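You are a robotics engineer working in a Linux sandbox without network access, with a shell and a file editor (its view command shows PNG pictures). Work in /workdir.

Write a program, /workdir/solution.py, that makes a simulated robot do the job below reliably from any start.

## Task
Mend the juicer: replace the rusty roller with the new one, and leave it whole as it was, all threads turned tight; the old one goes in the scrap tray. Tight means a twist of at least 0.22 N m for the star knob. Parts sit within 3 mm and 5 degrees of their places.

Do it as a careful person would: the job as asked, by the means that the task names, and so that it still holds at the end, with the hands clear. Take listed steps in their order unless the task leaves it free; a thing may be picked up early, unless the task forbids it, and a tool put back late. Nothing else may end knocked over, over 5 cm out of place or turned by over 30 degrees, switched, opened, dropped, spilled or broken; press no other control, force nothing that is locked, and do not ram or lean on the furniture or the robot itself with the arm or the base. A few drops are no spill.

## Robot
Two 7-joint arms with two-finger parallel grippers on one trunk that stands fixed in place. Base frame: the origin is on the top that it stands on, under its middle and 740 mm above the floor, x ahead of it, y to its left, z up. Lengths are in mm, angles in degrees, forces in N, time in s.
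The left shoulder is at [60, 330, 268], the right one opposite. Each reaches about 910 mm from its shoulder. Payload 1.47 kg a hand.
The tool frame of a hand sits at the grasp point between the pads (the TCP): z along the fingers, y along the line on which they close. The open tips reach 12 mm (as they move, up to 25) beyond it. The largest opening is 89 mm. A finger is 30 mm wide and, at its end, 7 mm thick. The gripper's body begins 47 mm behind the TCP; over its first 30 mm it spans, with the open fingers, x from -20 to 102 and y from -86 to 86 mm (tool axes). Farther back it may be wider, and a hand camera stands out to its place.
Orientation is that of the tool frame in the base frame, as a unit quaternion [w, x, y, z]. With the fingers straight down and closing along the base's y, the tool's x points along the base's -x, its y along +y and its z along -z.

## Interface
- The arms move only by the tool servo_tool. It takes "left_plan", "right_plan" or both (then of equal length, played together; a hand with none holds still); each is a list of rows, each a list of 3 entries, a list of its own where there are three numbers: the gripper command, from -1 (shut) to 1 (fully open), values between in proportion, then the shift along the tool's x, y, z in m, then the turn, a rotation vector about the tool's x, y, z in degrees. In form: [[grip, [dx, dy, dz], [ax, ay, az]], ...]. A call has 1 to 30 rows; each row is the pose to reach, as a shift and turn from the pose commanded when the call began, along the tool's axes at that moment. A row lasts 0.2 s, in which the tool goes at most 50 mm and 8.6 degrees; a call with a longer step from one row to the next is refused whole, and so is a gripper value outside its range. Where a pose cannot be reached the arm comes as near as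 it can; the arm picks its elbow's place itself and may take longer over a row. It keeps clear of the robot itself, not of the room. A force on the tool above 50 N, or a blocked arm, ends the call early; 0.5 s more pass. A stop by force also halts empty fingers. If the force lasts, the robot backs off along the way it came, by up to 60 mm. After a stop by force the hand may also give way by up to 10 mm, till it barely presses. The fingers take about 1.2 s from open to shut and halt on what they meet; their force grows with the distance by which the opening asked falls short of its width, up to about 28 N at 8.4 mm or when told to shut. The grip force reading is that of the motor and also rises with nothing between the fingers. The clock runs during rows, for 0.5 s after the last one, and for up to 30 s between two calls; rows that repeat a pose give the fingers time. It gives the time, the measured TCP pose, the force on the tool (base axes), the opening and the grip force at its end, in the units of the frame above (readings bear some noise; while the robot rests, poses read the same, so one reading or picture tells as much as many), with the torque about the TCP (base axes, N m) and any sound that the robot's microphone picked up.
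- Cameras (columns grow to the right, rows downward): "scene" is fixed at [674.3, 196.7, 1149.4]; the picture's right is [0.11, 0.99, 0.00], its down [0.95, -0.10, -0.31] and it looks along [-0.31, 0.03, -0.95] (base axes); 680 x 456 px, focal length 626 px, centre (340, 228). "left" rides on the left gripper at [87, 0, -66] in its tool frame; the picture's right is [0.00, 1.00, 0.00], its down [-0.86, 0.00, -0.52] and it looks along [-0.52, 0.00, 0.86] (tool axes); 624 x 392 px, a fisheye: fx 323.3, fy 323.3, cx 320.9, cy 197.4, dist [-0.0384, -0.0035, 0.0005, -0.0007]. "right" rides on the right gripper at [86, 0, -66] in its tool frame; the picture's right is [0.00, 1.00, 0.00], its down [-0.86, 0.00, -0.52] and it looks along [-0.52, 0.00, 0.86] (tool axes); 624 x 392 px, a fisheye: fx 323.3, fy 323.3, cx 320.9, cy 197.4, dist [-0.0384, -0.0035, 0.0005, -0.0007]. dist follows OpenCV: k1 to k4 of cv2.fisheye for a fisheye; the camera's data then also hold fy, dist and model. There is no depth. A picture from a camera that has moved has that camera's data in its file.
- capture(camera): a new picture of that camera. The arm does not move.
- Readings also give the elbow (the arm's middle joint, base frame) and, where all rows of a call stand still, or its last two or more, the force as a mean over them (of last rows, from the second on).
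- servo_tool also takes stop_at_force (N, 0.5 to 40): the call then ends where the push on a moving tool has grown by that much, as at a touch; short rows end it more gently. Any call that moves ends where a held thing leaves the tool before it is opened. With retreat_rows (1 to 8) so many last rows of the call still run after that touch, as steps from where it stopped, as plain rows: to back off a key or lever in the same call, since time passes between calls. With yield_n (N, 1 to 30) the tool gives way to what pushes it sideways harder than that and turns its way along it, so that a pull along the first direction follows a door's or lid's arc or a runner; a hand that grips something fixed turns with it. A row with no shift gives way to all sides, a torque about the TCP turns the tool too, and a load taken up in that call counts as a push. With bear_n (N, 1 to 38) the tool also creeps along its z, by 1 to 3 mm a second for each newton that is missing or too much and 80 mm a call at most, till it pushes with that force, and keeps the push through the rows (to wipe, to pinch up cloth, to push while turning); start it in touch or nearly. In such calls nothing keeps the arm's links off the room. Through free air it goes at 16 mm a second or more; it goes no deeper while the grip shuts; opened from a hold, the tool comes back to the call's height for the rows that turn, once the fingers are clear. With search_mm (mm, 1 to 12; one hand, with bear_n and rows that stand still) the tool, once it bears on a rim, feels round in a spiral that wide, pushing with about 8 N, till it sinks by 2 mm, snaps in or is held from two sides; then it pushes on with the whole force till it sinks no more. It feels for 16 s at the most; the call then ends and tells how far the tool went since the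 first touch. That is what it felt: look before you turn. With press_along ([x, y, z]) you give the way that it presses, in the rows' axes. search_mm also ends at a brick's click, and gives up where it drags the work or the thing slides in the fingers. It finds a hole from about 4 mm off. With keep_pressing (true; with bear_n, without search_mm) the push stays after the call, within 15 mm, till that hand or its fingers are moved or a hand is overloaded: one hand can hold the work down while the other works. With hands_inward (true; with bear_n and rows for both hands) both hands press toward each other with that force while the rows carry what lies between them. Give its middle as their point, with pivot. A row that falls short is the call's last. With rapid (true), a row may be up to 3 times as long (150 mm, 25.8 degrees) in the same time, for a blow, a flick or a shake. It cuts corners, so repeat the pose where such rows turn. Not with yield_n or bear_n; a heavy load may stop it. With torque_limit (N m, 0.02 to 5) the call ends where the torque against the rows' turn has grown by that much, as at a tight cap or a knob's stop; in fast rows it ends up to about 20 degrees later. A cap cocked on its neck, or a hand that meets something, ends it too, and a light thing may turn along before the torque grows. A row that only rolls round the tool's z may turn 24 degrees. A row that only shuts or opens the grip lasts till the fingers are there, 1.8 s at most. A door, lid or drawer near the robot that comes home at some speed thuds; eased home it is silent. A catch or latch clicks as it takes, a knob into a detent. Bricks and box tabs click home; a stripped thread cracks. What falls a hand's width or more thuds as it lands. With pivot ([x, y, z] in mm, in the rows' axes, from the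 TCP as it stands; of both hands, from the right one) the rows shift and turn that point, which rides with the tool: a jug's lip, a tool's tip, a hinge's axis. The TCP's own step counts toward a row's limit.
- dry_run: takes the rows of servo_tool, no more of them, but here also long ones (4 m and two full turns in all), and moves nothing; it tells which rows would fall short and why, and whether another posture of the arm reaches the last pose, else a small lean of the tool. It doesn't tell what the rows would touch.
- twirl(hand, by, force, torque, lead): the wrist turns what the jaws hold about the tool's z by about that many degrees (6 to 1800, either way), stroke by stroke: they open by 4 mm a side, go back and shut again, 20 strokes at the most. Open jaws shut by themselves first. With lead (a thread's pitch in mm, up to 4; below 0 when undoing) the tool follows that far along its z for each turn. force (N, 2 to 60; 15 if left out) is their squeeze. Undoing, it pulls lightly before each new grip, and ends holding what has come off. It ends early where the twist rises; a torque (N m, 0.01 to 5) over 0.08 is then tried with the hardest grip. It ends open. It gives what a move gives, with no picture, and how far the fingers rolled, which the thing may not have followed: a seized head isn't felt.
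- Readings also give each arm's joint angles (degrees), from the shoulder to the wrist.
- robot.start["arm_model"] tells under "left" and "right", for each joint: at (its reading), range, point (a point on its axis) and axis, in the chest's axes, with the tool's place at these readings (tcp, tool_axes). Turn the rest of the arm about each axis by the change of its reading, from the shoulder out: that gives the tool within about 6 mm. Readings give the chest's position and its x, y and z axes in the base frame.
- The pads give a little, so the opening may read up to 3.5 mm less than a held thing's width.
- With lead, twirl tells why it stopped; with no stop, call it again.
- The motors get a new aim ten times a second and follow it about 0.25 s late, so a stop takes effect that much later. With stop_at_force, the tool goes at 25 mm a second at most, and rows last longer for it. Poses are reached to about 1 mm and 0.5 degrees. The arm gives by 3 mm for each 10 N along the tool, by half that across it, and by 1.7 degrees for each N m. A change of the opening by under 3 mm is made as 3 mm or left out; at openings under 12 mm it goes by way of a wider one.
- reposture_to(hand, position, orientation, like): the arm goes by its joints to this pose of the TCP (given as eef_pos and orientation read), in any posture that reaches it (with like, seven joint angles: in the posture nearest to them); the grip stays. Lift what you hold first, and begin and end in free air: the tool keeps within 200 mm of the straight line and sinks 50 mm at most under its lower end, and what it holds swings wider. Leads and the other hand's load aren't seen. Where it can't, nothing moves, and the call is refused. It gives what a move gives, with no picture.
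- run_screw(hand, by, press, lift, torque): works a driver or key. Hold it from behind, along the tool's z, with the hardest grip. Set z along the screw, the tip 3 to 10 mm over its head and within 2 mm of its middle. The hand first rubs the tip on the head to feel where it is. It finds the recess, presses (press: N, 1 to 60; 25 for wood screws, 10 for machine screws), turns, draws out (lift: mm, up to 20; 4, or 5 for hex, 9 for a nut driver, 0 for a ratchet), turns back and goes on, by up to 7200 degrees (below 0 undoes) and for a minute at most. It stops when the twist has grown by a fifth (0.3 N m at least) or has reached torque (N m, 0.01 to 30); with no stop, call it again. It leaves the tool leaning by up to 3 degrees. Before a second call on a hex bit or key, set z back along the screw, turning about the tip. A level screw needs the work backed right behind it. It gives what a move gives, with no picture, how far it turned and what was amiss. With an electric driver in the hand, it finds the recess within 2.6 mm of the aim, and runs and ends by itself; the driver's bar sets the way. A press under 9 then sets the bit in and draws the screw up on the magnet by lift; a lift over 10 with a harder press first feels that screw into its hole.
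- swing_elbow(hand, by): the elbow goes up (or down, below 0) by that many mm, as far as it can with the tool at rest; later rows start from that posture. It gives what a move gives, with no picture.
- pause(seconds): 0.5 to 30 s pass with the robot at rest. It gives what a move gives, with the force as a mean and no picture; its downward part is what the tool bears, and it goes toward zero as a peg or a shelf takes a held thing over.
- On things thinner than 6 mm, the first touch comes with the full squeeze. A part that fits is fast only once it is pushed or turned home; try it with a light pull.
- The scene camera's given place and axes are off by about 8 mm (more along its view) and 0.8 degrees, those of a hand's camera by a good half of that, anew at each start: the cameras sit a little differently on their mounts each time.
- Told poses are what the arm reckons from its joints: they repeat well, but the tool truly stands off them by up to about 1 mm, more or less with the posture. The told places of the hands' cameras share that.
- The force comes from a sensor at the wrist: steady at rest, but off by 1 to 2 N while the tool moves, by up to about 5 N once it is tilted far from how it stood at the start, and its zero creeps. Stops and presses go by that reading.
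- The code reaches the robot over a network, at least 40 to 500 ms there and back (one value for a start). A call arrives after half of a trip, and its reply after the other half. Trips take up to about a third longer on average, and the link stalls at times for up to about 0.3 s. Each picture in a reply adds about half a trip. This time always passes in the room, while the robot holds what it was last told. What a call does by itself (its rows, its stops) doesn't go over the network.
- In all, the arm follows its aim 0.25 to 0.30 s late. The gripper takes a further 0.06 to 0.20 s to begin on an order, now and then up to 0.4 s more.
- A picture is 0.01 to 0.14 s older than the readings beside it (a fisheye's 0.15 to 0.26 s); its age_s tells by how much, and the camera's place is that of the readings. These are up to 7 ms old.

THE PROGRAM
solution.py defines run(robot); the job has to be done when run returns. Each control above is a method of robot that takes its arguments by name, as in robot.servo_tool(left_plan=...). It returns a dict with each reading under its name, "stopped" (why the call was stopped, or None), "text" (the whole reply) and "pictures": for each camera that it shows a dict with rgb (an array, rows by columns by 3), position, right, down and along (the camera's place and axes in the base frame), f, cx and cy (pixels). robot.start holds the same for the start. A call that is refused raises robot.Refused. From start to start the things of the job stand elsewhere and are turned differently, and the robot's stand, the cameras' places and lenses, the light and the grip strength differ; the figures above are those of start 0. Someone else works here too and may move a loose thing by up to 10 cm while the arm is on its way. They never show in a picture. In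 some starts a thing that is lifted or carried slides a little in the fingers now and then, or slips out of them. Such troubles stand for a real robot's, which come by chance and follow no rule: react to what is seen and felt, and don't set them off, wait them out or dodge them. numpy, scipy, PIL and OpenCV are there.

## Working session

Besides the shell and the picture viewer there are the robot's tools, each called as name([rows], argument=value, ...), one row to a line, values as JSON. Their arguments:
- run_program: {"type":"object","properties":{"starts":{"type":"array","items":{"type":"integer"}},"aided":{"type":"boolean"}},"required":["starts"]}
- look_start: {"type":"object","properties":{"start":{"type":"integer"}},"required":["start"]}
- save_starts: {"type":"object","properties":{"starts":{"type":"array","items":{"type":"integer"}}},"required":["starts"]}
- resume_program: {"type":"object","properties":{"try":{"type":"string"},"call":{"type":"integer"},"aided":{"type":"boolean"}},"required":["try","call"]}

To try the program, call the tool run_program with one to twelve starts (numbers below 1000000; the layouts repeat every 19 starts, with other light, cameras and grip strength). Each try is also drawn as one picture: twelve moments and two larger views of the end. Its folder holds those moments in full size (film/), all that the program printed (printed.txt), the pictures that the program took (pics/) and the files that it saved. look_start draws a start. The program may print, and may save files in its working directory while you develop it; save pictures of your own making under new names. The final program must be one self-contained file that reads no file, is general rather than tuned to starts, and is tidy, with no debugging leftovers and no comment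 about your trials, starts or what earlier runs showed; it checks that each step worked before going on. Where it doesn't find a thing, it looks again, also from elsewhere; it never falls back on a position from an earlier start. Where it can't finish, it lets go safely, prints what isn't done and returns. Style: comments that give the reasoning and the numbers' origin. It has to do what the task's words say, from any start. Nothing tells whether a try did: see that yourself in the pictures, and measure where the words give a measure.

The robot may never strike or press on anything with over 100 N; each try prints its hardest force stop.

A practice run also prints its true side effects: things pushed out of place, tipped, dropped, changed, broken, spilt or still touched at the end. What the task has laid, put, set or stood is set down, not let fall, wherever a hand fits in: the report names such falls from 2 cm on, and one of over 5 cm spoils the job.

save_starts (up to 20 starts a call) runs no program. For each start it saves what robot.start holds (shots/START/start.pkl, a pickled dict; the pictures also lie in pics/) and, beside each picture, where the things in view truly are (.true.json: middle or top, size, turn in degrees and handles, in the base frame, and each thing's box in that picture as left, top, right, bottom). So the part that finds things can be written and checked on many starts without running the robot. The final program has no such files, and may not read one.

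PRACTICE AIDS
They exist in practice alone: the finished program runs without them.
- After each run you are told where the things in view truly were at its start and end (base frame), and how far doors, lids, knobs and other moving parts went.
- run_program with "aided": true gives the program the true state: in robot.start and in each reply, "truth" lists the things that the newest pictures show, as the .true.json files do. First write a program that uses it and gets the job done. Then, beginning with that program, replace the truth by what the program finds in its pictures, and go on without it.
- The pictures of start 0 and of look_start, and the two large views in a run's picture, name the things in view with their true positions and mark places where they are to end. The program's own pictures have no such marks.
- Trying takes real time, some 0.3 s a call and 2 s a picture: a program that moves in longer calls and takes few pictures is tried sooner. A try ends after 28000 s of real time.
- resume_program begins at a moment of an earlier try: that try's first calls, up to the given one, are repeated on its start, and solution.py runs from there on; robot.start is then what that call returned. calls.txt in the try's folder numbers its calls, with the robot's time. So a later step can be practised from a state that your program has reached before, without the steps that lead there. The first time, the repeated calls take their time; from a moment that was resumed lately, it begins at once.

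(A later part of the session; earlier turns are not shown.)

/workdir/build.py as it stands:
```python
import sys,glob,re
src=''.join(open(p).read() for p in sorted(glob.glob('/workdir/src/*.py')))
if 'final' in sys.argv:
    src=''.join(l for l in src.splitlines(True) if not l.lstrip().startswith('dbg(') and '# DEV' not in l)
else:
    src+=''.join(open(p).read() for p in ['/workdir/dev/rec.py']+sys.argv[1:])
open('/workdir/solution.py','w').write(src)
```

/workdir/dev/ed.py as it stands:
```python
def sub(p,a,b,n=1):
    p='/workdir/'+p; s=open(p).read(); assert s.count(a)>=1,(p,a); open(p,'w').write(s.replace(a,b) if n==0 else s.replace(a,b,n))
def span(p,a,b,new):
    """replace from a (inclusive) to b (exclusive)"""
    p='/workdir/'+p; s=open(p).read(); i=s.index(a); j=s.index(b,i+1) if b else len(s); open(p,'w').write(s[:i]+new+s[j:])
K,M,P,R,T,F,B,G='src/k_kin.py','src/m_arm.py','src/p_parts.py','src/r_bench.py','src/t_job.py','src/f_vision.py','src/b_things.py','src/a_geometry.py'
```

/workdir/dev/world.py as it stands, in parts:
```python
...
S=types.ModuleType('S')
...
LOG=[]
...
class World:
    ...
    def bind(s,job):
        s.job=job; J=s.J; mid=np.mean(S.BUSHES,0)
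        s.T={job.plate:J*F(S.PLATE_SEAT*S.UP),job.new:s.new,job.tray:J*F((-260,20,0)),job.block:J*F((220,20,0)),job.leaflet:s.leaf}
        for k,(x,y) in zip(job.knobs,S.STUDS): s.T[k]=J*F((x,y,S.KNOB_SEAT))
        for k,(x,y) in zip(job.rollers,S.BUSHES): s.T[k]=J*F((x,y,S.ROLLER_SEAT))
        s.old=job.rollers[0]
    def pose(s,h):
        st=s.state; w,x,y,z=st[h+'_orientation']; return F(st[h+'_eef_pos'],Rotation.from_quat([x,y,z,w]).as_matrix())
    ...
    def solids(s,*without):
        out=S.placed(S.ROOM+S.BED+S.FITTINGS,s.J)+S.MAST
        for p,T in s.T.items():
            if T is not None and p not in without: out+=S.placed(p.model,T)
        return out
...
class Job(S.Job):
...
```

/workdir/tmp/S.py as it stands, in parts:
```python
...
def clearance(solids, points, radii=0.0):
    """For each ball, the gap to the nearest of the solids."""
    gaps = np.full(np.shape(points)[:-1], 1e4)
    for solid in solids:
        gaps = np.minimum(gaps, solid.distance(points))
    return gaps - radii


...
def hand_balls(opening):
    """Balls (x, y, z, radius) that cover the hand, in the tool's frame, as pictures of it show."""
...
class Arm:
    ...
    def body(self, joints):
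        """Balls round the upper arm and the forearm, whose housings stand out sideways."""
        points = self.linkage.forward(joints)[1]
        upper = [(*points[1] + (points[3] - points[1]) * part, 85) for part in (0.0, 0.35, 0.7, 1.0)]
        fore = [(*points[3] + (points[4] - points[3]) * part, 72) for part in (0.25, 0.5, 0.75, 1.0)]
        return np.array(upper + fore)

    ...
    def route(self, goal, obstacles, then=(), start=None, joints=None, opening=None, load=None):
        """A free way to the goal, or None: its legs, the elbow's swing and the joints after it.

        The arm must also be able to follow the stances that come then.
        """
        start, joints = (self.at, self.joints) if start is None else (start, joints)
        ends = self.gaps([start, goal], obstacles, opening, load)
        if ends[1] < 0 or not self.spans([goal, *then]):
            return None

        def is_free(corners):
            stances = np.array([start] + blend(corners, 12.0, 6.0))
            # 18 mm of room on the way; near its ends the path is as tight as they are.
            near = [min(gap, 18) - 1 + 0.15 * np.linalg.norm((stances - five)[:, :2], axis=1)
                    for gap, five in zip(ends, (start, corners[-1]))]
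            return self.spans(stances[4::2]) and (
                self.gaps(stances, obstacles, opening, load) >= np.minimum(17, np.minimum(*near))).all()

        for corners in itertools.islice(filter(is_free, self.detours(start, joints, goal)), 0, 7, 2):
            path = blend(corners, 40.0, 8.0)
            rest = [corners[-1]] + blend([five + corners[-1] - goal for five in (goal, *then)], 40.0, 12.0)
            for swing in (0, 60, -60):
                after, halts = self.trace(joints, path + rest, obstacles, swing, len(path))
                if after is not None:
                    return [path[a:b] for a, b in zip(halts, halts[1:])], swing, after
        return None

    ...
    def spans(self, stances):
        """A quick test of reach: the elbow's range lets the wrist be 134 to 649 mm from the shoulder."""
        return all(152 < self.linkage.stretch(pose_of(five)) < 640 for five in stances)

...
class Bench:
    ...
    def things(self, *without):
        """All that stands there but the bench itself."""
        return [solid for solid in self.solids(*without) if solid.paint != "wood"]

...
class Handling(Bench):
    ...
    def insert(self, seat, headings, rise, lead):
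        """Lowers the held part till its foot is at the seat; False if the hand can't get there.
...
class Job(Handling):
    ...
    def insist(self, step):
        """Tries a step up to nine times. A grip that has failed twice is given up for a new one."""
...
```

```bash
cd /workdir && cat src/f_vision.py
```

```text
# ---------------------------------------------------------------------------
# Seeing: a coarse search by colour, then a fit of the model's edges
# ---------------------------------------------------------------------------

# Typical colours, read from pictures. Only their differences across an edge
# are used, in logarithms, where brightness and colour cast cancel.
PAINTS = {"wood": (175, 142, 105), "green": (64, 104, 76), "black": (48, 46, 48),
          "brass": (150, 120, 40), "paper": (190, 185, 168), "brown": (115, 78, 62),
          "blue": (35, 72, 115), "steel": (150, 148, 145), "mirror": (125, 106, 81),
          "rust": (98, 58, 45), "hole": (30, 22, 16)}


def tones(rgb):
    """Two measures of hue, and brightness, which shadows and glare make less telling."""
    r, g, b = np.moveaxis(np.log(np.asarray(rgb, np.float32) + 12), -1, 0)
    return np.stack([r - g, b - g, 0.12 * (r + g + b)], -1)


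def sample(image, pixels):
    grid = np.asarray(pixels, np.float32)
    return cv2.remap(image, grid[..., 0], grid[..., 1], cv2.INTER_LINEAR)


class View:
    """A picture, its camera, and the fingers that stand in it."""

    def __init__(self, picture, mount=None, fingers=()):
        self.rgb = picture["rgb"].astype(np.float32)
        self.tones = tones(cv2.GaussianBlur(self.rgb, (0, 0), 0.7))
        self.grain = np.median(np.linalg.norm(self.tones[:, 2:] - self.tones[:, :-2], axis=-1))
        axes = np.column_stack([picture["right"], picture["down"], picture["along"]])
        self.told = Frame(picture["position"], Rotation.from_matrix(axes).as_matrix())
        self.camera = self.told * (mount or Frame())
        self.focal = np.array([picture["f"], picture.get("fy") or picture["f"]], float)
        self.centre = np.array([picture["cx"], picture["cy"]], float)
        self.size = np.array(self.rgb.shape[1::-1])
        self.fingers = list(fingers)
        # The lens as a table from the angle off its axis to the distance from the centre.
        self.angles = np.linspace(0, 1.45, 600)
        if picture.get("model") == "fisheye":
            self.radii = self.angles * np.polyval([*picture["dist"][::-1], 1], self.angles ** 2)
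        else:
            self.radii = np.tan(self.angles)

    def balanced(self):
        """The tones without this camera's brightness and cast, which the bench's wood gives away."""
        red, blue, light = np.moveaxis(self.tones, -1, 0)
        wooden = (red > 0.08) & (blue < -0.15) & (light > 1.5)
        if wooden.sum() < 2000:
            return self.tones
        return self.tones - np.median(self.tones[wooden], 0) + tones(PAINTS["wood"])

    def project(self, points, camera=None):
        q = (camera or self.camera).local(points)
        off = np.hypot(q[..., 0], q[..., 1]) + 1e-9
        radius = np.interp(np.arctan2(off, q[..., 2]), self.angles, self.radii)
        return self.centre + self.focal * q[..., :2] * (radius / off)[..., None]

    def rays(self, pixels):
        xy = (pixels - self.centre) / self.focal
        radius = np.linalg.norm(xy, axis=-1, keepdims=True) + 1e-9
        angle = np.interp(radius, self.radii, self.angles)
        return np.concatenate([xy / radius * np.sin(angle), np.cos(angle)], -1) @ self.camera.R.T

    def holds(self, pixels, border=3):
        """Inside the picture, and inside the fisheye's black corners."""
        inside = ((pixels > border) & (pixels < self.size - 1 - border)).all(-1)
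        return inside & (np.linalg.norm((pixels - self.centre) / self.focal, axis=-1) < 0.97)

    def cast(self, pixels, solids):
        """For each pixel, the paint of the nearest solid and its distance."""
        rays, solids = self.rays(pixels), list(solids) + self.fingers
        depths = np.array([np.full(len(rays), 1e5)] + [solid.depth(self.camera.p, rays) for solid in solids])
        return np.array(["none"] + [solid.paint for solid in solids])[depths.argmin(0)], depths.min(0)


def edges(solid, eye, spacing):
    """Points on a solid's edges and outline as seen from the eye, with their directions."""
    lines, (a, b, c) = [], solid.half
    points, ways = [], []
    if solid.is_round:
        angles = np.linspace(0, 2 * np.pi, max(12, int(2 * np.pi * a / spacing)), endpoint=False)
        ring = np.column_stack([np.cos(angles), np.sin(angles), 0 * angles])
        for z in (c, -c) if c > 0.5 else (c,):
            points.append(a * ring + z * UP)
            ways.append(np.cross(UP, ring))
        x, y, _ = solid.frame.local(eye)
        if math.hypot(x, y) > a:
            spread = math.degrees(math.acos(a / math.hypot(x, y)))
            lines = [(a * level(bearing((x, y)) + side * spread), 2) for side in (-1, 1)]
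    else:
        for axis, signs in itertools.product(range(3), itertools.product((-1, 1), repeat=2)):
            middle = np.insert(signs, axis, 0) * solid.half
            if c > 0.5 or middle[2] > 0:
                lines.append((middle, axis))
    for middle, axis in lines:
        count = int(2 * solid.half[axis] / spacing)
        along = (np.arange(count) + 0.5) / max(count, 1) * 2 - 1
        points.append(middle + np.outer(along * solid.half[axis], np.eye(3)[axis]))
        ways.append(np.tile(np.eye(3)[axis], (count, 1)))
    return solid.frame(np.vstack(points)), np.vstack(ways) @ solid.frame.R.T


def expected_edges(view, solids, scenery):
    """The edge points that should show: places, pixels, normals and the step in tone."""
    eye = view.camera.p
    apart = np.linalg.norm(solids[0].frame.p - eye) / view.focal[0]
    found = [edges(solid, eye, apart * max(3.5, solid.half.max() / 18)) for solid in solids]
    points, ways = (np.vstack(part) for part in zip(*found))
    pixels = view.project(points)
    normals = (view.project(points + 0.2 * ways) - pixels)[:, ::-1] * (1, -1)
    normals /= np.linalg.norm(normals, axis=1, keepdims=True) + 1e-12
    inside = view.holds(pixels)
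    points, pixels, normals = points[inside], pixels[inside], normals[inside]
    paints, depths = view.cast(np.vstack([pixels - 1.3 * normals, pixels + 1.3 * normals]), solids + scenery)
    paints, depths = paints.reshape(2, -1), depths.reshape(2, -1)
    # One side of a true edge lies at the point's own distance; at a grazing outline, nearly.
    keep = (np.abs(depths - np.linalg.norm(points - eye, axis=1)) < 3 + 9 * apart).any(0)
    keep &= np.isin(paints, list(PAINTS)).all(0) & (paints[0] != paints[1])
    colours = np.array([[PAINTS[paint] for paint in side[keep]] for side in paints], float).reshape(2, -1, 3)
    # Polished steel may look lighter or darker than what is beside it, so no step is foretold there.
    matt = ~np.isin(paints[:, keep], ("steel", "mirror")).any(0)
    return points[keep], pixels[keep], normals[keep], np.diff(tones(colours), axis=0)[0] * matt[:, None]


def seek_edges(view, pixels, normals, steps, reach):
    """How far along its normal each edge really lies, and whether it was found."""
    offsets = np.arange(-reach - 2.5, reach + 2.51, 0.5)
    lines = pixels[:, None] + offsets[:, None] * normals[:, None]
    size, profile = np.linalg.norm(steps, axis=1, keepdims=True), sample(view.tones, lines)
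    change = profile[:, 7:-3] - profile[:, 3:-7]
    least = np.where(size > 0, np.clip(0.2 * size, 0.035, 0.08), max(0.028, 2.6 * view.grain))
    # Where no step is foretold, the nearest clear one is taken; highlights would be the strongest.
    strength = np.linalg.norm(change, axis=-1)
    clear = np.minimum(strength, 2 * least) * (strength == cv2.dilate(strength, np.ones((1, 3))))
    rise = np.where(size > 0, np.einsum("nkc,nc->nk", change, steps / (size + 1e-9)), clear)
    best = (rise * (1 - 0.5 * (offsets[5:-5] / reach) ** 2)).argmax(1)
    rows = np.arange(len(best))
    found = rise[rows, best] > least[:, 0]
    # Logarithms shift a blurred edge toward its dark side, so it is centred on plain colours.
    colours = sample(view.rgb, lines)[rows[:, None], best[:, None] + np.arange(11)]
    change = np.einsum("nkc,nc->nk", np.diff(colours, axis=1), colours[:, 8] - colours[:, 2])
    weights = np.maximum(change, 0) ** 2 + 1e-6
    return offsets[best + 5] + weights @ np.linspace(-2.25, 2.25, 10) / weights.sum(1), found


def fit(views, model, pose, slack, scenery, reaches=(12, 8, 5, 3, 2), calibrate=False):
    """Moves the model till its edges lie on those in the views.

    slack tells how far the pose may be off, along and about its own axes. With
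    calibrate, the camera's seat on its mount is fitted too. Gives the pose and
    the share of the expected edges that are there.
    """
    # A hand camera sits about 5 mm and half a degree off its told place.
    slack = np.concatenate([slack, np.repeat((5.0, 0.5), 3) * calibrate])
    free, total, share = np.flatnonzero(slack), np.zeros(12), 0.0
    for reach in reaches:
        matches, expected = [], 0
        for view in views:
            points, pixels, normals, steps = expected_edges(view, placed(model, pose), scenery)
            if len(points):
                shifts, found = seek_edges(view, pixels, normals, steps, reach)
                goals = pixels + shifts[:, None] * normals
                matches.append((view, pose.local(points[found]), goals[found], normals[found]))
                expected += len(points)
        if sum(len(match[1]) for match in matches) < 15:
            return pose, 0.0

        def misses(change):
            thing = pose.nudged(change[:6])
            return np.concatenate([((view.project(thing(points), view.camera.nudged(change[6:])) - goals)
                                    * normals).sum(1) for view, points, goals, normals in matches])

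        errors, change = misses(np.zeros(12)), np.zeros(12)
        slopes = np.column_stack([(misses(0.05 * np.eye(12)[i]) - errors) / 0.05 for i in free])
        # Neighbouring points err alike, hence the heavy weight of the slack.
        stiffness = 4 / slack[free] ** 2
        for scale in np.geomspace(reach, max(0.2 * reach, 0.6), 6):
            weights = 1 / (1 + ((errors + slopes @ change[free]) / scale) ** 2) ** 2
            change[free] = -np.linalg.solve(slopes.T @ (slopes * weights[:, None]) + np.diag(stiffness),
                                            slopes.T @ (weights * errors) + stiffness * total[free])
        share = (np.abs(misses(change)) < 1.2).sum() / expected
        pose, total = pose.nudged(change[:6]), total + change
        for view in views:
            view.camera = view.camera.nudged(change[6:])
    return pose, share


def ramp(values, low, high):
    return np.clip((values - low) / (high - low), 0, 1)


def likeness(shades, colour):
    """How much these tones have this colour, from 0 to 1."""
    red, blue, light = np.moveaxis(shades, -1, 0)
    dark = tones(PAINTS["wood"])[2] - light
    if colour == "green":
        return ramp(-red, 0.1, 0.25) * ramp(-blue, 0.05, 0.15)
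    if colour == "blue":
        return ramp(blue - red, 0.15, 0.3) * ramp(blue, 0.05, 0.15)
    if colour == "black":
        return ramp(dark, 0.1, 0.2) * ramp(np.hypot(red, blue), 0.2, 0.12)
    if colour == "brass":
        return ramp(-blue, 0.42, 0.6)
    if colour == "rust":
        return ramp(red, 0.24, 0.32) * ramp(dark, 0.03, 0.1)
    return ramp(red - blue, 0.33, 0.2) * ramp(red, -0.25, -0.1)


def coverage(views, solids, scenery):
    """For each of a thing's paints, how much has that colour where it should show; the least of these."""
    inside = np.array(list(itertools.product((-0.55, 0.0, 0.55), repeat=3)))
    points = np.vstack([solid.frame(inside * solid.half) for solid in solids])
    own = np.repeat([solid.paint for solid in solids], len(inside))
    likes = {solid.paint: [] for solid in solids}
    for view in views:
        pixels = view.project(points)
        paints, depths = view.cast(pixels, solids)
        shown = view.holds(pixels) & (paints == own) & (view.cast(pixels, scenery)[1] > depths)
        shades = sample(view.balanced, pixels[None])[0]
        for paint, values in likes.items():
            values += list(likeness(shades[shown & (own == paint)], paint))
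    return min((np.mean(values) for values in likes.values() if len(values) > 8 * len(views)), default=0.0)


def evidence(view, colour, scenery):
    """How like the colour each pixel is, and for every third one how far ahead that tells anything.

    A pixel tells nothing about what is behind a known thing, nor where that thing has the colour itself.
    """
    coarse = np.stack(np.meshgrid(*(np.arange(0.0, n + 2, 3) for n in view.size)), -1)
    paints, depths = view.cast(coarse.reshape(-1, 2), scenery)
    plain = [paint for paint, rgb in PAINTS.items() if likeness(tones(rgb), colour) < 0.2]
    depths = (depths * np.isin(paints, plain)).reshape(coarse.shape[:2]).astype(np.float32)
    return likeness(view.balanced, colour).astype(np.float32), cv2.erode(depths, np.ones((3, 3)))


def search(views, colour, size, height, area, scenery, count=3, floors=(0.0,)):
    """The likeliest upright frames, on one of the floors, under a patch of this colour, size and height.

    area is a frame and the spans of x and y in it.
    """
    frame, xs, ys = area
    cell = max(3.0, min(size) / 16)
    grid = frame(np.stack(np.meshgrid(np.arange(*xs, cell), np.arange(*ys, cell), 0.0), -1)[:, :, 0])
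    span = np.arange(-int(max(size) * 0.75 / cell) - 4, int(max(size) * 0.75 / cell) + 5) * cell
    offsets = np.stack(np.meshgrid(span, span, 0.0), -1)[:, :, 0]
    yaws = np.arange(0, 180, 1200 / max(size)) if len(size) == 2 else [0.0]
    maps = [evidence(view, colour, scenery) for view in views]
    scores = np.zeros((len(floors), len(yaws)) + grid.shape[:2], np.float32)
    for floor, layer in zip(floors, scores):
        places = grid + (floor + height) * UP
        total, weight = np.zeros((2,) + grid.shape[:2], np.float32)
        for view, (like, depths) in zip(views, maps):
            pixels, apart = view.project(places), np.linalg.norm(view.camera.p - places, axis=-1)
            # Steep views tell the most.
            worth = ((view.camera.p[2] - floor - height) / apart) ** 2
            worth *= view.holds(pixels) & (sample(depths, pixels / 3) > apart - 15)
            total += worth * sample(like, pixels)
            weight += worth
        # What no view shows doesn't count for the patch, and counts half against its rim.
        within, around = total / (weight + 0.03), (total + 0.015) / (weight + 0.03)
        for yaw, score in zip(yaws, layer):
            patch = Solid(upright((0, 0, 0), yaw), (size[0] / 2, size[-1] / 2, 1e3), len(size) == 1, colour)
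            outside = patch.distance(offsets)
            inner, rim = outside < 0, (outside > cell) & (outside < 4 * cell)
            score += cv2.filter2D(within, -1, inner / inner.sum()) - 0.7 * cv2.filter2D(around, -1, rim / rim.sum())
    frames = []
    while len(frames) < count and scores.max() > 0.12:
        floor, yaw, *peak = np.unravel_index(scores.argmax(), scores.shape)
        place = grid[tuple(peak)]
        frames.append(upright(place + floors[floor] * UP, frame.yaw + yaws[yaw]))
        scores[:, :, np.linalg.norm(grid - place, axis=-1) < 0.6 * min(size)] = 0
    return frames
```

```bash
cd /workdir && (timeout 560 python3 dev/sv.py 0 > tmp/o1.txt 2>&1 & timeout 560 python3 dev/sv.py 1 > tmp/o2.txt 2>&1; wait); wc -l tmp/o1.txt tmp/o2.txt; tail -n 4 tmp/o1.txt tmp/o2.txt | cut -c1-200; cat tmp/o1.txt tmp/o2.txt | grep -v " ok" | head -20 | cut -c1-200
```

```text
  29 tmp/o1.txt
  26 tmp/o2.txt
  55 total
==> tmp/o1.txt <==
272 6 [] [] (np.float64(0.6), 'arm survey/hand_over/travel/move/play') 8 461 [258.  132.1 330. ]
274 8 [] [] (np.float64(5.4), 'arm survey/hand_over/travel/move/play') 8 493 [229.8 160.3 330. ]
278 12 [] [] (np.float64(8.3), 'hand find_juicer/look_down_on/travel/move/play') 8 536 [ 253.1 -278.3  330. ]
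done 59

==> tmp/o2.txt <==
265 18 [] [] (np.float64(39.4), 'hand find_juicer/look_down_on/travel/move/play') 8 445 [ 201.4 -188.6  330. ]
267 1 [] [] (np.float64(35.5), 'hand find_juicer/look_down_on/travel/move/play') 8 445 [ 201.6 -188.5  330. ]
273 7 [] [] (np.float64(3.4), 'hand find_juicer/look_down_on/travel/move/play') 8 445 [ 201.5 -188.6  330. ]
done 59
0 0 [] [] (np.float64(8.8), 'arm insist/survey/travel/move/play') 8 635 [ 549.9 -330.2  356.7]
8 8 [] [] (np.float64(14.6), 'arm survey/hand_over/travel/move/play') 8 461 [258.2 131.9 330. ]
16 16 [] [] (np.float64(31.3), 'hand find_juicer/look_down_on/travel/move/play') 8 445 [ 201.6 -188.8  330. ]
18 18 [] [] (np.float64(7.3), 'hand find_juicer/look_down_on/travel/move/play') 8 445 [ 201.5 -188.7  330. ]
25 6 [] [] (np.float64(21.8), 'arm survey/hand_over/travel/move/play') 8 461 [258.  131.9 330. ]
31 12 [] [] (np.float64(11.8), 'hand find_juicer/look_down_on/travel/move/play') 8 536 [ 253.2 -278.1  330. ]
62 5 [] [] (np.float64(9.4), 'arm survey/hand_over/travel/move/play') 8 461 [258. 132. 330.]
69 12 [] [] (np.float64(5.6), 'hand find_juicer/look_down_on/travel/move/play') 8 587 [ 260.2 -330.2  330. ]
204 14 [] [] (np.float64(5.2), 'arm survey/hand_over/travel/move/play') 8 461 [258.2 132.  330. ]
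206 16 [] [] (np.float64(10.5), 'hand find_juicer/look_down_on/travel/move/play') 8 445 [ 201.6 -188.6  330. ]
208 18 [] [] (np.float64(4.7), 'hand find_juicer/look_down_on/travel/move/play') 8 445 [ 201.5 -188.5  330. ]
210 1 [] [] (np.float64(5.4), 'hand find_juicer/look_down_on/travel/move/play') 8 445 [ 201.3 -188.6  330. ]
214 5 [] [] (np.float64(14.4), 'arm survey/hand_over/travel/move/play') 8 461 [258.1 132.2 330. ]
216 7 [] [] (np.float64(24.6), 'hand find_juicer/look_down_on/travel/move/play') 8 445 [ 201.2 -188.7  330. ]
224 15 [] [] (np.float64(24.2), 'hand find_juicer/look_down_on/travel/move/play') 8 445 [ 201.7 -188.6  330. ]
226 17 [] [] (np.float64(1.5), 'hand find_juicer/look_down_on/travel/move/play') 8 536 [ 253.3 -278.1  330. ]
240 12 [] [] (np.float64(23.0), 'hand find_juicer/look_down_on/travel/move/play') 8 536 [ 253.2 -278.4  330. ]
242 14 [] [] (np.float64(5.1), 'arm survey/hand_over/travel/move/play') 8 607 [253.1 278.2 330. ]
244 16 [] [] (np.float64(35.8), 'hand insist/survey/travel/move/play') 8 444 [ 201.6 -188.3  330. ]
246 18 [] [] (np.float64(33.4), 'hand insist/survey/travel/move/play') 8 445 [ 201.6 -188.5  330. ]
```

```bash
cd /workdir && cat dev/sv.py; sed -n 1,200p dev/world.py
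```

```text
"""survey on all saved starts, with the real coarse search on the start's pictures"""
import sys,os,time; sys.path.insert(0,'/workdir/dev')
import world as Wd, numpy as np, re
from world import S,F,World,Job,LOG
ns={}; fake=S.fit; src=open('/workdir/tmp/S.py').read(); i=src.index('def fit(views'); exec(src[i:src.index('def ramp')],S.__dict__); real=S.fit; S.fit=fake
ids=sorted(map(int,os.listdir('shots')))[int(sys.argv[1])::2]
for i in ids:
    W=Wd.W=World(i,i); W.leaf=W.leaf or World(i%19).leaf; job=Job(W); W.bind(job); LOG.clear(); t0=time.time(); note=[]
    if 'see' in sys.argv:
        P=W.start['pictures']; views=[S.View(P['scene'])]+[S.View(P[a.hand],None,S.placed(S.finger_solids(a.opening),a.pose)) for a in job.arms]
        S.fit=real; pose=S.Job.spot_juicer(job,views); S.fit=fake
        if pose is None or np.linalg.norm(pose.p-W.J.p)>18 or abs(S.wrap(pose.yaw-W.J.yaw))>2.5: note.append(pose and ('off',W.J.local(pose.p),S.wrap(pose.yaw-W.J.yaw)))
    try: job.insist(job.survey)
    except S.Trouble as e: note.append(f'FAILED {e}')
    d=np.linalg.norm((job.idle.pose.p-W.J.p)[:2])
    if note or LOG or W.worst[0]<9 or len(job.views)<8 or d<540: print(i,i%19,note,LOG[:1],W.worst,len(job.views),round(d),job.idle.pose.p,flush=True)
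print('done',len(ids))
"""kinematic stand-in for the robot and the things, to test planning and recovery offline"""
import pickle,sys,os,time,numpy as np,itertools,traceback
os.environ['OMP_NUM_THREADS']='1'
sys.path.insert(0,'/workdir'); sys.path.insert(0,'/workdir/tmp')
os.chdir('/workdir')
import types,glob
S=types.ModuleType('S')
_src=''.join(open(p).read() for p in sorted(glob.glob('/workdir/src/*.py')))
_src=''.join(('\n' if '# DEV' in l else l) for l in _src.splitlines(True))
open('/workdir/tmp/S.py','w').write(_src)
exec(compile(_src,'/workdir/tmp/S.py','exec'),S.__dict__)
from scipy.spatial.transform import Rotation
from lay import things
np.set_printoptions(precision=1,suppress=True,linewidth=170)
V=int(os.environ.get('V',0))
LOG=[]
def dbg(*a):
    if a[0] in('TROUBLE','GAVE UP'): LOG.append(' '.join(map(str,a)))
    if V and a[0] not in('stroke','on'): print(*a)
S.dbg=dbg; S._tb=traceback
F=S.Frame
class World:
    class Refused(Exception): pass
    def __init__(s,i,seed=0,slip=0,mover=0,jitter=0):
        s.rng=np.random.default_rng(seed); s.slip=slip; s.mover=mover
        s.start=pickle.load(open(f'/workdir/shots/{i}/start.pkl','rb')); s.state=dict(s.start); s.state.pop('pictures'); s.state['stopped']=None; s.state['text']=''
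        s.K={h:S.Linkage(s.start['arm_model'][h],F(s.start['chest position'],np.array(s.start['chest axes']).T)) for h in('left','right')}
        t=things(i); pl=[x for x in t if x['name']=='green cheek plate'][0]
        s.J=S.upright(np.array(pl['centre'])-S.turn(S.UP,pl['yaw'])@[0,6.4,pl['centre'][2]],pl['yaw'])
        s.new=None; s.leaf=None
        for x in t:
            if x['name']=='roller' and np.linalg.norm(s.J.local(x['centre'])[:2])>60:
                s.new=F(x['centre'],S.turn(S.UP,x['yaw'])@S.turn((1,0,0),x['tilt']))
            if x['name']=='leaflet':
                s.leaf=S.upright(np.array(x['centre'])*(1,1,0),x['yaw'])*F((0,-67,0))
        s.new=s.new or NEW.get(i%19) and NEW[i%19](s.J)
        s.leaf=s.leaf or LEAF.get(i%19) and LEAF[i%19](s.J)
        if jitter:
            D=F(np.r_[s.rng.normal(0,jitter,2),0]); s.J=D*s.J; s.new=D*s.new; s.leaf=s.leaf and D*s.leaf
        s.held=None; s.calls=0; s.nrep=s.dev=s.q3=s.q5=s.q6=0; s.q6=99; s.worst=(1e9,''); s.events=[]
    def bind(s,job):
        s.job=job; J=s.J; mid=np.mean(S.BUSHES,0)
        s.T={job.plate:J*F(S.PLATE_SEAT*S.UP),job.new:s.new,job.tray:J*F((-260,20,0)),job.block:J*F((220,20,0)),job.leaflet:s.leaf}
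        for k,(x,y) in zip(job.knobs,S.STUDS): s.T[k]=J*F((x,y,S.KNOB_SEAT))
        for k,(x,y) in zip(job.rollers,S.BUSHES): s.T[k]=J*F((x,y,S.ROLLER_SEAT))
        s.old=job.rollers[0]
    def pose(s,h):
        st=s.state; w,x,y,z=st[h+'_orientation']; return F(st[h+'_eef_pos'],Rotation.from_quat([x,y,z,w]).as_matrix())
    def threaded(s,p):
        if not isinstance(p,S.Knob): return None
        q=s.J.local(s.T[p].p)
        return q[2]-S.KNOB_SEAT if abs(abs(q[0])-84)<3 and abs(q[1])<3 and q[2]<S.KNOB_SEAT+6.01 else None
    def solids(s,*without):
        out=S.placed(S.ROOM+S.BED+S.FITTINGS,s.J)+S.MAST
        for p,T in s.T.items():
            if T is not None and p not in without: out+=S.placed(p.model,T)
        return out
    def free(s,p,T,gap=3):
        b=S.covering_balls(S.placed(p.model,T)); so=[x for x in s.solids(p) if x.paint!='wood']+s.job.arm.column()+s.job.idle.column()
        return S.clearance(so,b[:,:3],b[:,3]).min()>gap and s.J.local(T.p)[1]>-290
    def settle(s,p,T):
        q=s.J.local(T.p)
        if isinstance(p,S.Roller):
            if T.R[2,2]<0: T=T*S.HALF_TURN
            if T.R[2,2]>0.97 and np.linalg.norm(q[:2]-S.BUSHES[0])<4: return s.J*F((*S.BUSHES[0],82))
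            if T.R[2,2]>0.97 and np.linalg.norm(q[:2]-(220,20))<4: return s.J*F((220,20,65))
            tq=s.T[s.job.tray].local(T.p)
            if abs(tq[0])<80 and abs(tq[1])<50: return S.pointing(s.T[s.job.tray]((0,0,26)),s.T[s.job.tray].R[:,0])
            return s.fall(p,T,0.02,0)
        if isinstance(p,S.Knob):
            if abs(abs(q[0])-84)<3 and abs(q[1])<3 and q[2]>120: return s.J*F((np.sign(q[0])*84,0,min(q[2],137)))
            return s.fall(p,T,0.02,0)
        if np.linalg.norm(q[:2])<3: return s.J*F((0,0,123))
        return S.upright(T.p*(1,1,0),T.yaw)
    def fall(s,p,T,spin,speed):
        import phys
        T=phys.fall(S,p.model,T,s.solids(p)+s.job.arm.column()+s.job.idle.column(),s.rng,spin,speed)
        return T*S.HALF_TURN if isinstance(p,S.Roller) and T.R[2,2]<0 else T
    def drop(s):
        p=s.held; s.held=None
        T=s.fall(p,s.T[p],2.0,0.06)
        s.T[p]=T; s.events.append(f'drop {p.name} {s.J.local(T.p)} ax{s.J.R.T@T.R[:,2]}')
        if V: print('!!',s.events[-1])
    def due(s,d):
        """slip=n: one slip for a part of kind n (1 knob, 2 plate, 3 rusty, 4 new), at a chance point of its way"""
        kind=1 if isinstance(s.held,S.Knob) else 2 if s.held is s.job.plate else 3 if s.held is s.old else 4
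        if kind!=s.slip: return False
        if not hasattr(s,'way'): s.way=s.rng.uniform(20,{1:900,2:900,3:450,4:550}[kind])
        s.way-=d
        if s.way<0: s.slip=0; return True
    def shove(s):
        loose=[p for p,T in s.T.items() if T is not None and p is not s.held and p.handled and T.p[2]<63 and not (p is s.old)]
        if not loose: return
        p=min(loose,key=lambda p:np.linalg.norm(s.T[p].p-s.job.arm.pose.p))
        if np.linalg.norm(s.T[p].p-s.job.arm.pose.p)<90: return
        for _ in range(20):
            T=s.T[p].shifted(s.rng.uniform(40,100)*S.level(s.rng.uniform(0,360)))
            if s.free(p,T,20): s.T[p]=T; s.events.append(f'move {p.name} {s.J.local(T.p)}'); break
        if V: print('!!',s.events[-1:])
    def run_rows(s,h,rows):
        st=s.state; P=s.pose(h); q=np.array(st[h+'_joint angles'],float); pd=np.zeros(3); Q=P; out=[]
        for g,d,r in rows:
            d=np.array(d)*1000; N=P.nudged(np.r_[d,r]); tv=S.turn_vector(Q.R.T@N.R)
            n=int(max(np.linalg.norm(N.p-Q.p)/50,np.linalg.norm(tv)/12))+1
            for j in range(n):
                M=F(Q.p+(N.p-Q.p)*(j+1)/n,Q.R@Rotation.from_rotvec(tv*(j+1)/n,degrees=True).as_matrix())
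                K=s.K[h]; K.range=K.range+(-2.5,2.5); q2=K.follow(q,M); K.range=K.range-(-2.5,2.5)
                if q2 is None: return out+[None]
                q=q2
            out.append((N,q,np.linalg.norm(d-pd),tv)); pd=d; Q=N
        return out
    def servo_tool(s,**k):
        h='left' if 'left_plan' in k else 'right'; st=s.state; rows=k[h+'_plan']; s.calls+=1
        if not 1<=len(rows)<=30: raise s.Refused('rows')
        arm=[a for a in s.job.arms if a.hand==h][0]; other=[a for a in s.job.arms if a.hand!=h][0]
        want=(rows[0][0]+1)*44.5; P=s.pose(h); st['stopped']=None; force=0
        if s.held is not None and arm is s.job.arm and want>s.w:
            s.T[s.held]=s.settle(s.held,s.T[s.held]); s.held=None
        if s.held is None and arm is s.job.arm and want<10 and st[h+'_opening']>10:
            for p,T in s.T.items():
                if p.handled and T is not None:
                    c=P.local(T((0,6.5,37.5)) if p is s.job.plate else T((0,0,p.middle)))
                    if abs(c[1])<8 and np.linalg.norm(c-(0,0,12))<30: s.held=p; s.w=p.width+3; s.grip=(P.inverse()*T).shifted((0,-c[1],0))
        st[h+'_opening']=s.held.width if s.held is not None and arm is s.job.arm else want
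        for step in s.run_rows(h,rows):
            if step is None: st['text']='out of reach'; s.events.append('SHORT '+'/'.join(f.name for f in traceback.extract_stack()[-7:-3])); break
            N,q,d,tv=step
            if not(d<=50.01 and (np.linalg.norm(tv)<=8.6 or (np.linalg.norm(tv[:2])<1e-3 and abs(tv[2])<=24))): raise s.Refused(f'step {d} {tv}')
            x,y,z,w=Rotation.from_matrix(N.R).as_quat(); st.update({h+'_eef_pos':N.p,h+'_orientation':[w,x,y,z],h+'_joint angles':q}); st['t']+=0.2; s.q6=min(getattr(s,'q6',99),q[5]); s.q5=max(getattr(s,'q5',0),abs(q[4]))
            if s.held is not None and arm is s.job.arm:
                gap=s.threaded(s.held)
                if gap is not None and (gap<5.99 or tv[2]>1):
                    gap=min(6,gap-tv[2]/360); s.T[s.held]=F((*s.T[s.held].p[:2],S.KNOB_SEAT+max(gap,0)),s.T[s.held].R); force=-8*(gap<5.99)
                    if gap<=0 and 'torque_limit' in k: st['stopped']='the torque grew'; break
                else:
                    s.T[s.held]=N*s.grip
                    if s.due(d) and N.p[2]>70 and (N.p[2]>P.p[2] or 'stop_at_force' not in k): s.drop(); st['stopped']='it left the tool'; st[h+'_opening']=0; break
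            if d>0.1 or abs(tv[2])>1:
                b=S.hand_balls(st[h+'_opening']); near=[p for p,T in s.T.items() if T is not None and p.handled and (p is s.held or np.linalg.norm(N.local(T.p)[:2])<12)]
                so=s.solids(*near)+other.solids(); g=S.clearance(so+arm.column(),N(b[:,:3]),b[:,3]).min(); b=arm.body(q)[1:]; g2=S.clearance(so,b[:,:3],b[:,3]).min()
                if min(g,g2)<s.worst[0] and not any(f.name in('let_go','pick_up') for f in traceback.extract_stack()[-8:]): s.worst=(round(min(g,g2),1),('hand ' if g<g2 else 'arm ')+'/'.join(f.name for f in traceback.extract_stack()[-8:-3]))
        if 'stop_at_force' not in k and s.rng.random()<s.mover: s.shove()
        st['t']+=0.9; st[h+'_ft_force']=[0,0,force]
        return dict(st)
    def reposture_to(s,hand,position,orientation,like):
        K=s.K[hand]; q=np.array(s.state[hand+'_joint angles'],float); s.state['stopped']=None; s.state['t']+=1.3
        s.q3=max(getattr(s,'q3',0),abs(q[2])*(hand==s.job.arm.hand and s.job.views!=[])); s.dev=max(getattr(s,'dev',0),np.linalg.norm(K.forward((q+like)/2)[0].p-position)); s.nrep=getattr(s,'nrep',0)+1
        s.state[hand+'_joint angles']=np.array(like) if abs(q[1])>7 or s.rng.random()<0.4 else q
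        return dict(s.state)
    def twirl(s,**k): return {**s.state,'stopped':'the twist at the wrist rose to the torque asked for'}
    def dry_run(s,**k):
        h='left' if 'left_plan' in k else 'right'
        return dict(text='rows fall short' if None in s.run_rows(h,k[h+'_plan']) else 'ok',stopped=None)
    def capture(s,camera): return dict(text='',stopped=None,pictures=s.start['pictures'])
NEW={}; LEAF={5:lambda J:J*S.upright((0,290,0),0),3:lambda J:J*S.upright((-28.7,307.7,0),-0.8)}
class Dummy:
    def __init__(s,arm): s.P=arm.pose; s.told=s.camera=F()
class Job(S.Job):
    def look(s): return Dummy(s.arm)
    def spot_juicer(s,views): return s.robot.J.nudged(np.r_[s.robot.rng.normal(0,5,2),0,0,0,0.5])
    def rustiness(s,p): return float(p is s.rollers[0])
    def bare(s,points,views): return np.ones(len(points))
    def check_grip(s): pass
    def locate(s,part,views,area=None):
        T=s.robot.T[part]
        if T is None: return False
        if area is None and np.abs(T.p-part.pose.p)[:2].max()>170: return False
        def sees(v):
            q=v.P.local(T.p)-(87,0,-66); q=np.array([q[1],q@(-.86,0,-.52),q@(-.52,0,.86)]); a=np.arctan2(np.hypot(*q[:2]),q[2])*323*q[:2]/np.hypot(*q[:2])
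            return abs(a[0])<290 and abs(a[1])<190
        if not any(map(sees,views)): return False
        if len(views)==1 and part.pose is not None and abs(T.R[2,2]-part.pose.R[2,2])>0.3: return False
        if isinstance(part,S.Roller) and T.R[2,2]<0: T=T*S.HALF_TURN
        part.pose=T.shifted(np.r_[s.robot.rng.normal(0,0.3,2),0])
        if isinstance(part,S.Roller) and part.standing and part.home: part.pose=S.upright(part.pose.p,part.home.yaw)
        return True
def touch_down(s,goal,force,slowly): s.feel(goal,force); return 0.0
S.Arm.touch_down=touch_down
S.fit=lambda views,model,pose,*a,**k:(W.J,0.7)
def go(i,seed=0,**k):
    global W
    W=World(i,seed,**k); job=Job(W); W.bind(job); LOG.clear(); t0=time.time()
    if W.new is None or W.leaf is None: return print(i,'no truth',W.new is None,W.leaf is None)
    done='DONE'
    for name,step in job.steps():
        if V: print('STEP',name)
        try: job.insist(step)
        except S.Trouble as e:
            done=f'FAILED {name}: {e}'; break
    ok=all(W.threaded(k_) is not None and W.threaded(k_)<0.1 for k_ in job.knobs) and np.linalg.norm(W.J.local(W.T[job.new].p)-(23.5,-13.6,82))<3 and np.linalg.norm(W.T[job.tray].local(W.T[W.old].p))<40
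    print(i,seed,done,'ok' if ok else 'NOT OK',f"t={W.state['t']:.0f} cpu={time.time()-t0:.0f} rep={W.nrep},{W.dev:.1f},{W.q3:.0f} q5={W.q5:.0f} q6={W.q6:.0f} worst={float(W.worst[0])} {W.worst[1] if W.worst[0]<1.5 else ''}",W.events[:6] or '',*[ '\n     '+l[:150] for l in list(dict.fromkeys(LOG))[:4] if V or not ok or not(k.get('slip') or W.mover)],flush=True)
    return job
if __name__=='__main__':
    k={a.split('=')[0]:float(a.split('=')[1]) for a in sys.argv[1:] if '=' in a}; seed=int(k.pop('seed',0))
    for i in [int(a) for a in sys.argv[1:] if '=' not in a] or range(19): go(i,seed*100+i,**k)
```

```bash
cd /workdir && cat > tmp/q1.py <<'EOF'
import sys,os; sys.path.insert(0,'/workdir/dev')
import world as Wd, numpy as np
from world import S,F,World,Job,LOG
for i in (226,272,273,208,69,204):
    W=Wd.W=World(i,i); W.leaf=W.leaf or World(i%19).leaf; job=Job(W); W.bind(job)
    old=W.servo_tool; last=[1e9]
    def st(**k):
        r=old(**k); 
        if W.worst[0]<last[0]:
            last[0]=W.worst[0]; h='left' if 'left_plan' in k else 'right'
            arm=[a for a in job.arms if a.hand==h][0]; other=[a for a in job.arms if a.hand!=h][0]
            N=W.pose(h); b=S.hand_balls(W.state[h+'_opening']); q=np.array(W.state[h+'_joint angles']); bb=arm.body(q)[1:]
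            so=W.solids()+other.solids()
            gs=[(min(S.clearance([x],N(b[:,:3]),b[:,3]).min(),S.clearance([x],bb[:,:3],bb[:,3]).min()),x.paint,x.half) for x in so]
            st.info=(h,W.worst,N.p,min(gs,key=lambda g:g[0]))
        return r
    W.servo_tool=st
    job.insist(job.survey); print(i,st.info)
EOF
python3 tmp/q1.py | cut -c1-260
```

```text
226 ('left', (np.float64(1.5), 'hand look_down_on/travel/move/play/call'), array([325.7, 222.9, 330. ]), (np.float64(1.4891564535242594), 'white', array([ 88.8,  88.8, 167.5])))
272 ('left', (np.float64(0.6), 'arm hand_over/travel/move/play/call'), array([229.7, 160.4, 413.7]), (np.float64(0.6110715818981589), 'unsure', array([ 62.5, 850. , 800. ])))
273 ('left', (np.float64(3.4), 'hand look_down_on/travel/move/play/call'), array([264.4, 218. , 330. ]), (np.float64(3.4203741742002336), 'white', array([ 88.7,  88.7, 167.5])))
208 ('left', (np.float64(4.7), 'hand look_down_on/travel/move/play/call'), array([269.9, 228.6, 330. ]), (np.float64(4.69405777396112), 'white', array([ 88.8,  88.8, 167.5])))
69 ('left', (np.float64(5.6), 'hand look_down_on/travel/move/play/call'), array([321.7, 228.6, 330. ]), (np.float64(5.5989531666312615), 'white', array([ 88.8,  88.8, 167.5])))
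204 ('left', (np.float64(5.2), 'arm hand_over/travel/move/play/call'), array([233.4, 230. , 369.6]), (np.float64(5.232874744641265), 'unsure', array([ 62.5, 850. , 800. ])))
```

```bash
cd /workdir && cat > tmp/p5.py <<'EOF'
import sys; sys.path.insert(0,'/workdir/dev')
from ed import *
sub(M,'''        if ends[1] < 0 or not self.spans([goal, *then]):''','''        # Only on its way to some work does the hand have a reason to stop close to things.
        if ends[1] < (0 if len(then) else 17) or not self.spans([goal, *then]):''')
EOF
python3 tmp/p5.py && python3 tmp/q1.py | cut -c1-150; python3 build.py && echo built
```

```text
226 ('left', (np.float64(25.7), 'hand look_down_on/travel/move/play/call'), array([338.2, 237.4, 330. ]), (np.float64(25.78333509875877), 'white', arr
272 ('left', (np.float64(0.6), 'arm hand_over/travel/move/play/call'), array([229.7, 160.4, 413.7]), (np.float64(0.6110715818981589), 'unsure', array(
273 ('left', (np.float64(21.2), 'hand look_down_on/travel/move/play/call'), array([278.4, 231. , 330. ]), (np.float64(21.164565821391264), 'white', ar
208 ('left', (np.float64(30.1), 'hand survey/travel/move/play/call'), array([241.9, 268.1, 230. ]), (np.float64(52.05619870183694), 'black', array([33
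69 ('right', (np.float64(18.2), 'hand hand_over/travel/move/play/call'), array([ 260.2, -330.2,  330. ]), (np.float64(50.274252736486716), 'unsure', a
204 ('left', (np.float64(5.2), 'arm hand_over/travel/move/play/call'), array([233.4, 230. , 369.6]), (np.float64(5.232874744641265), 'unsure', array([
built
```

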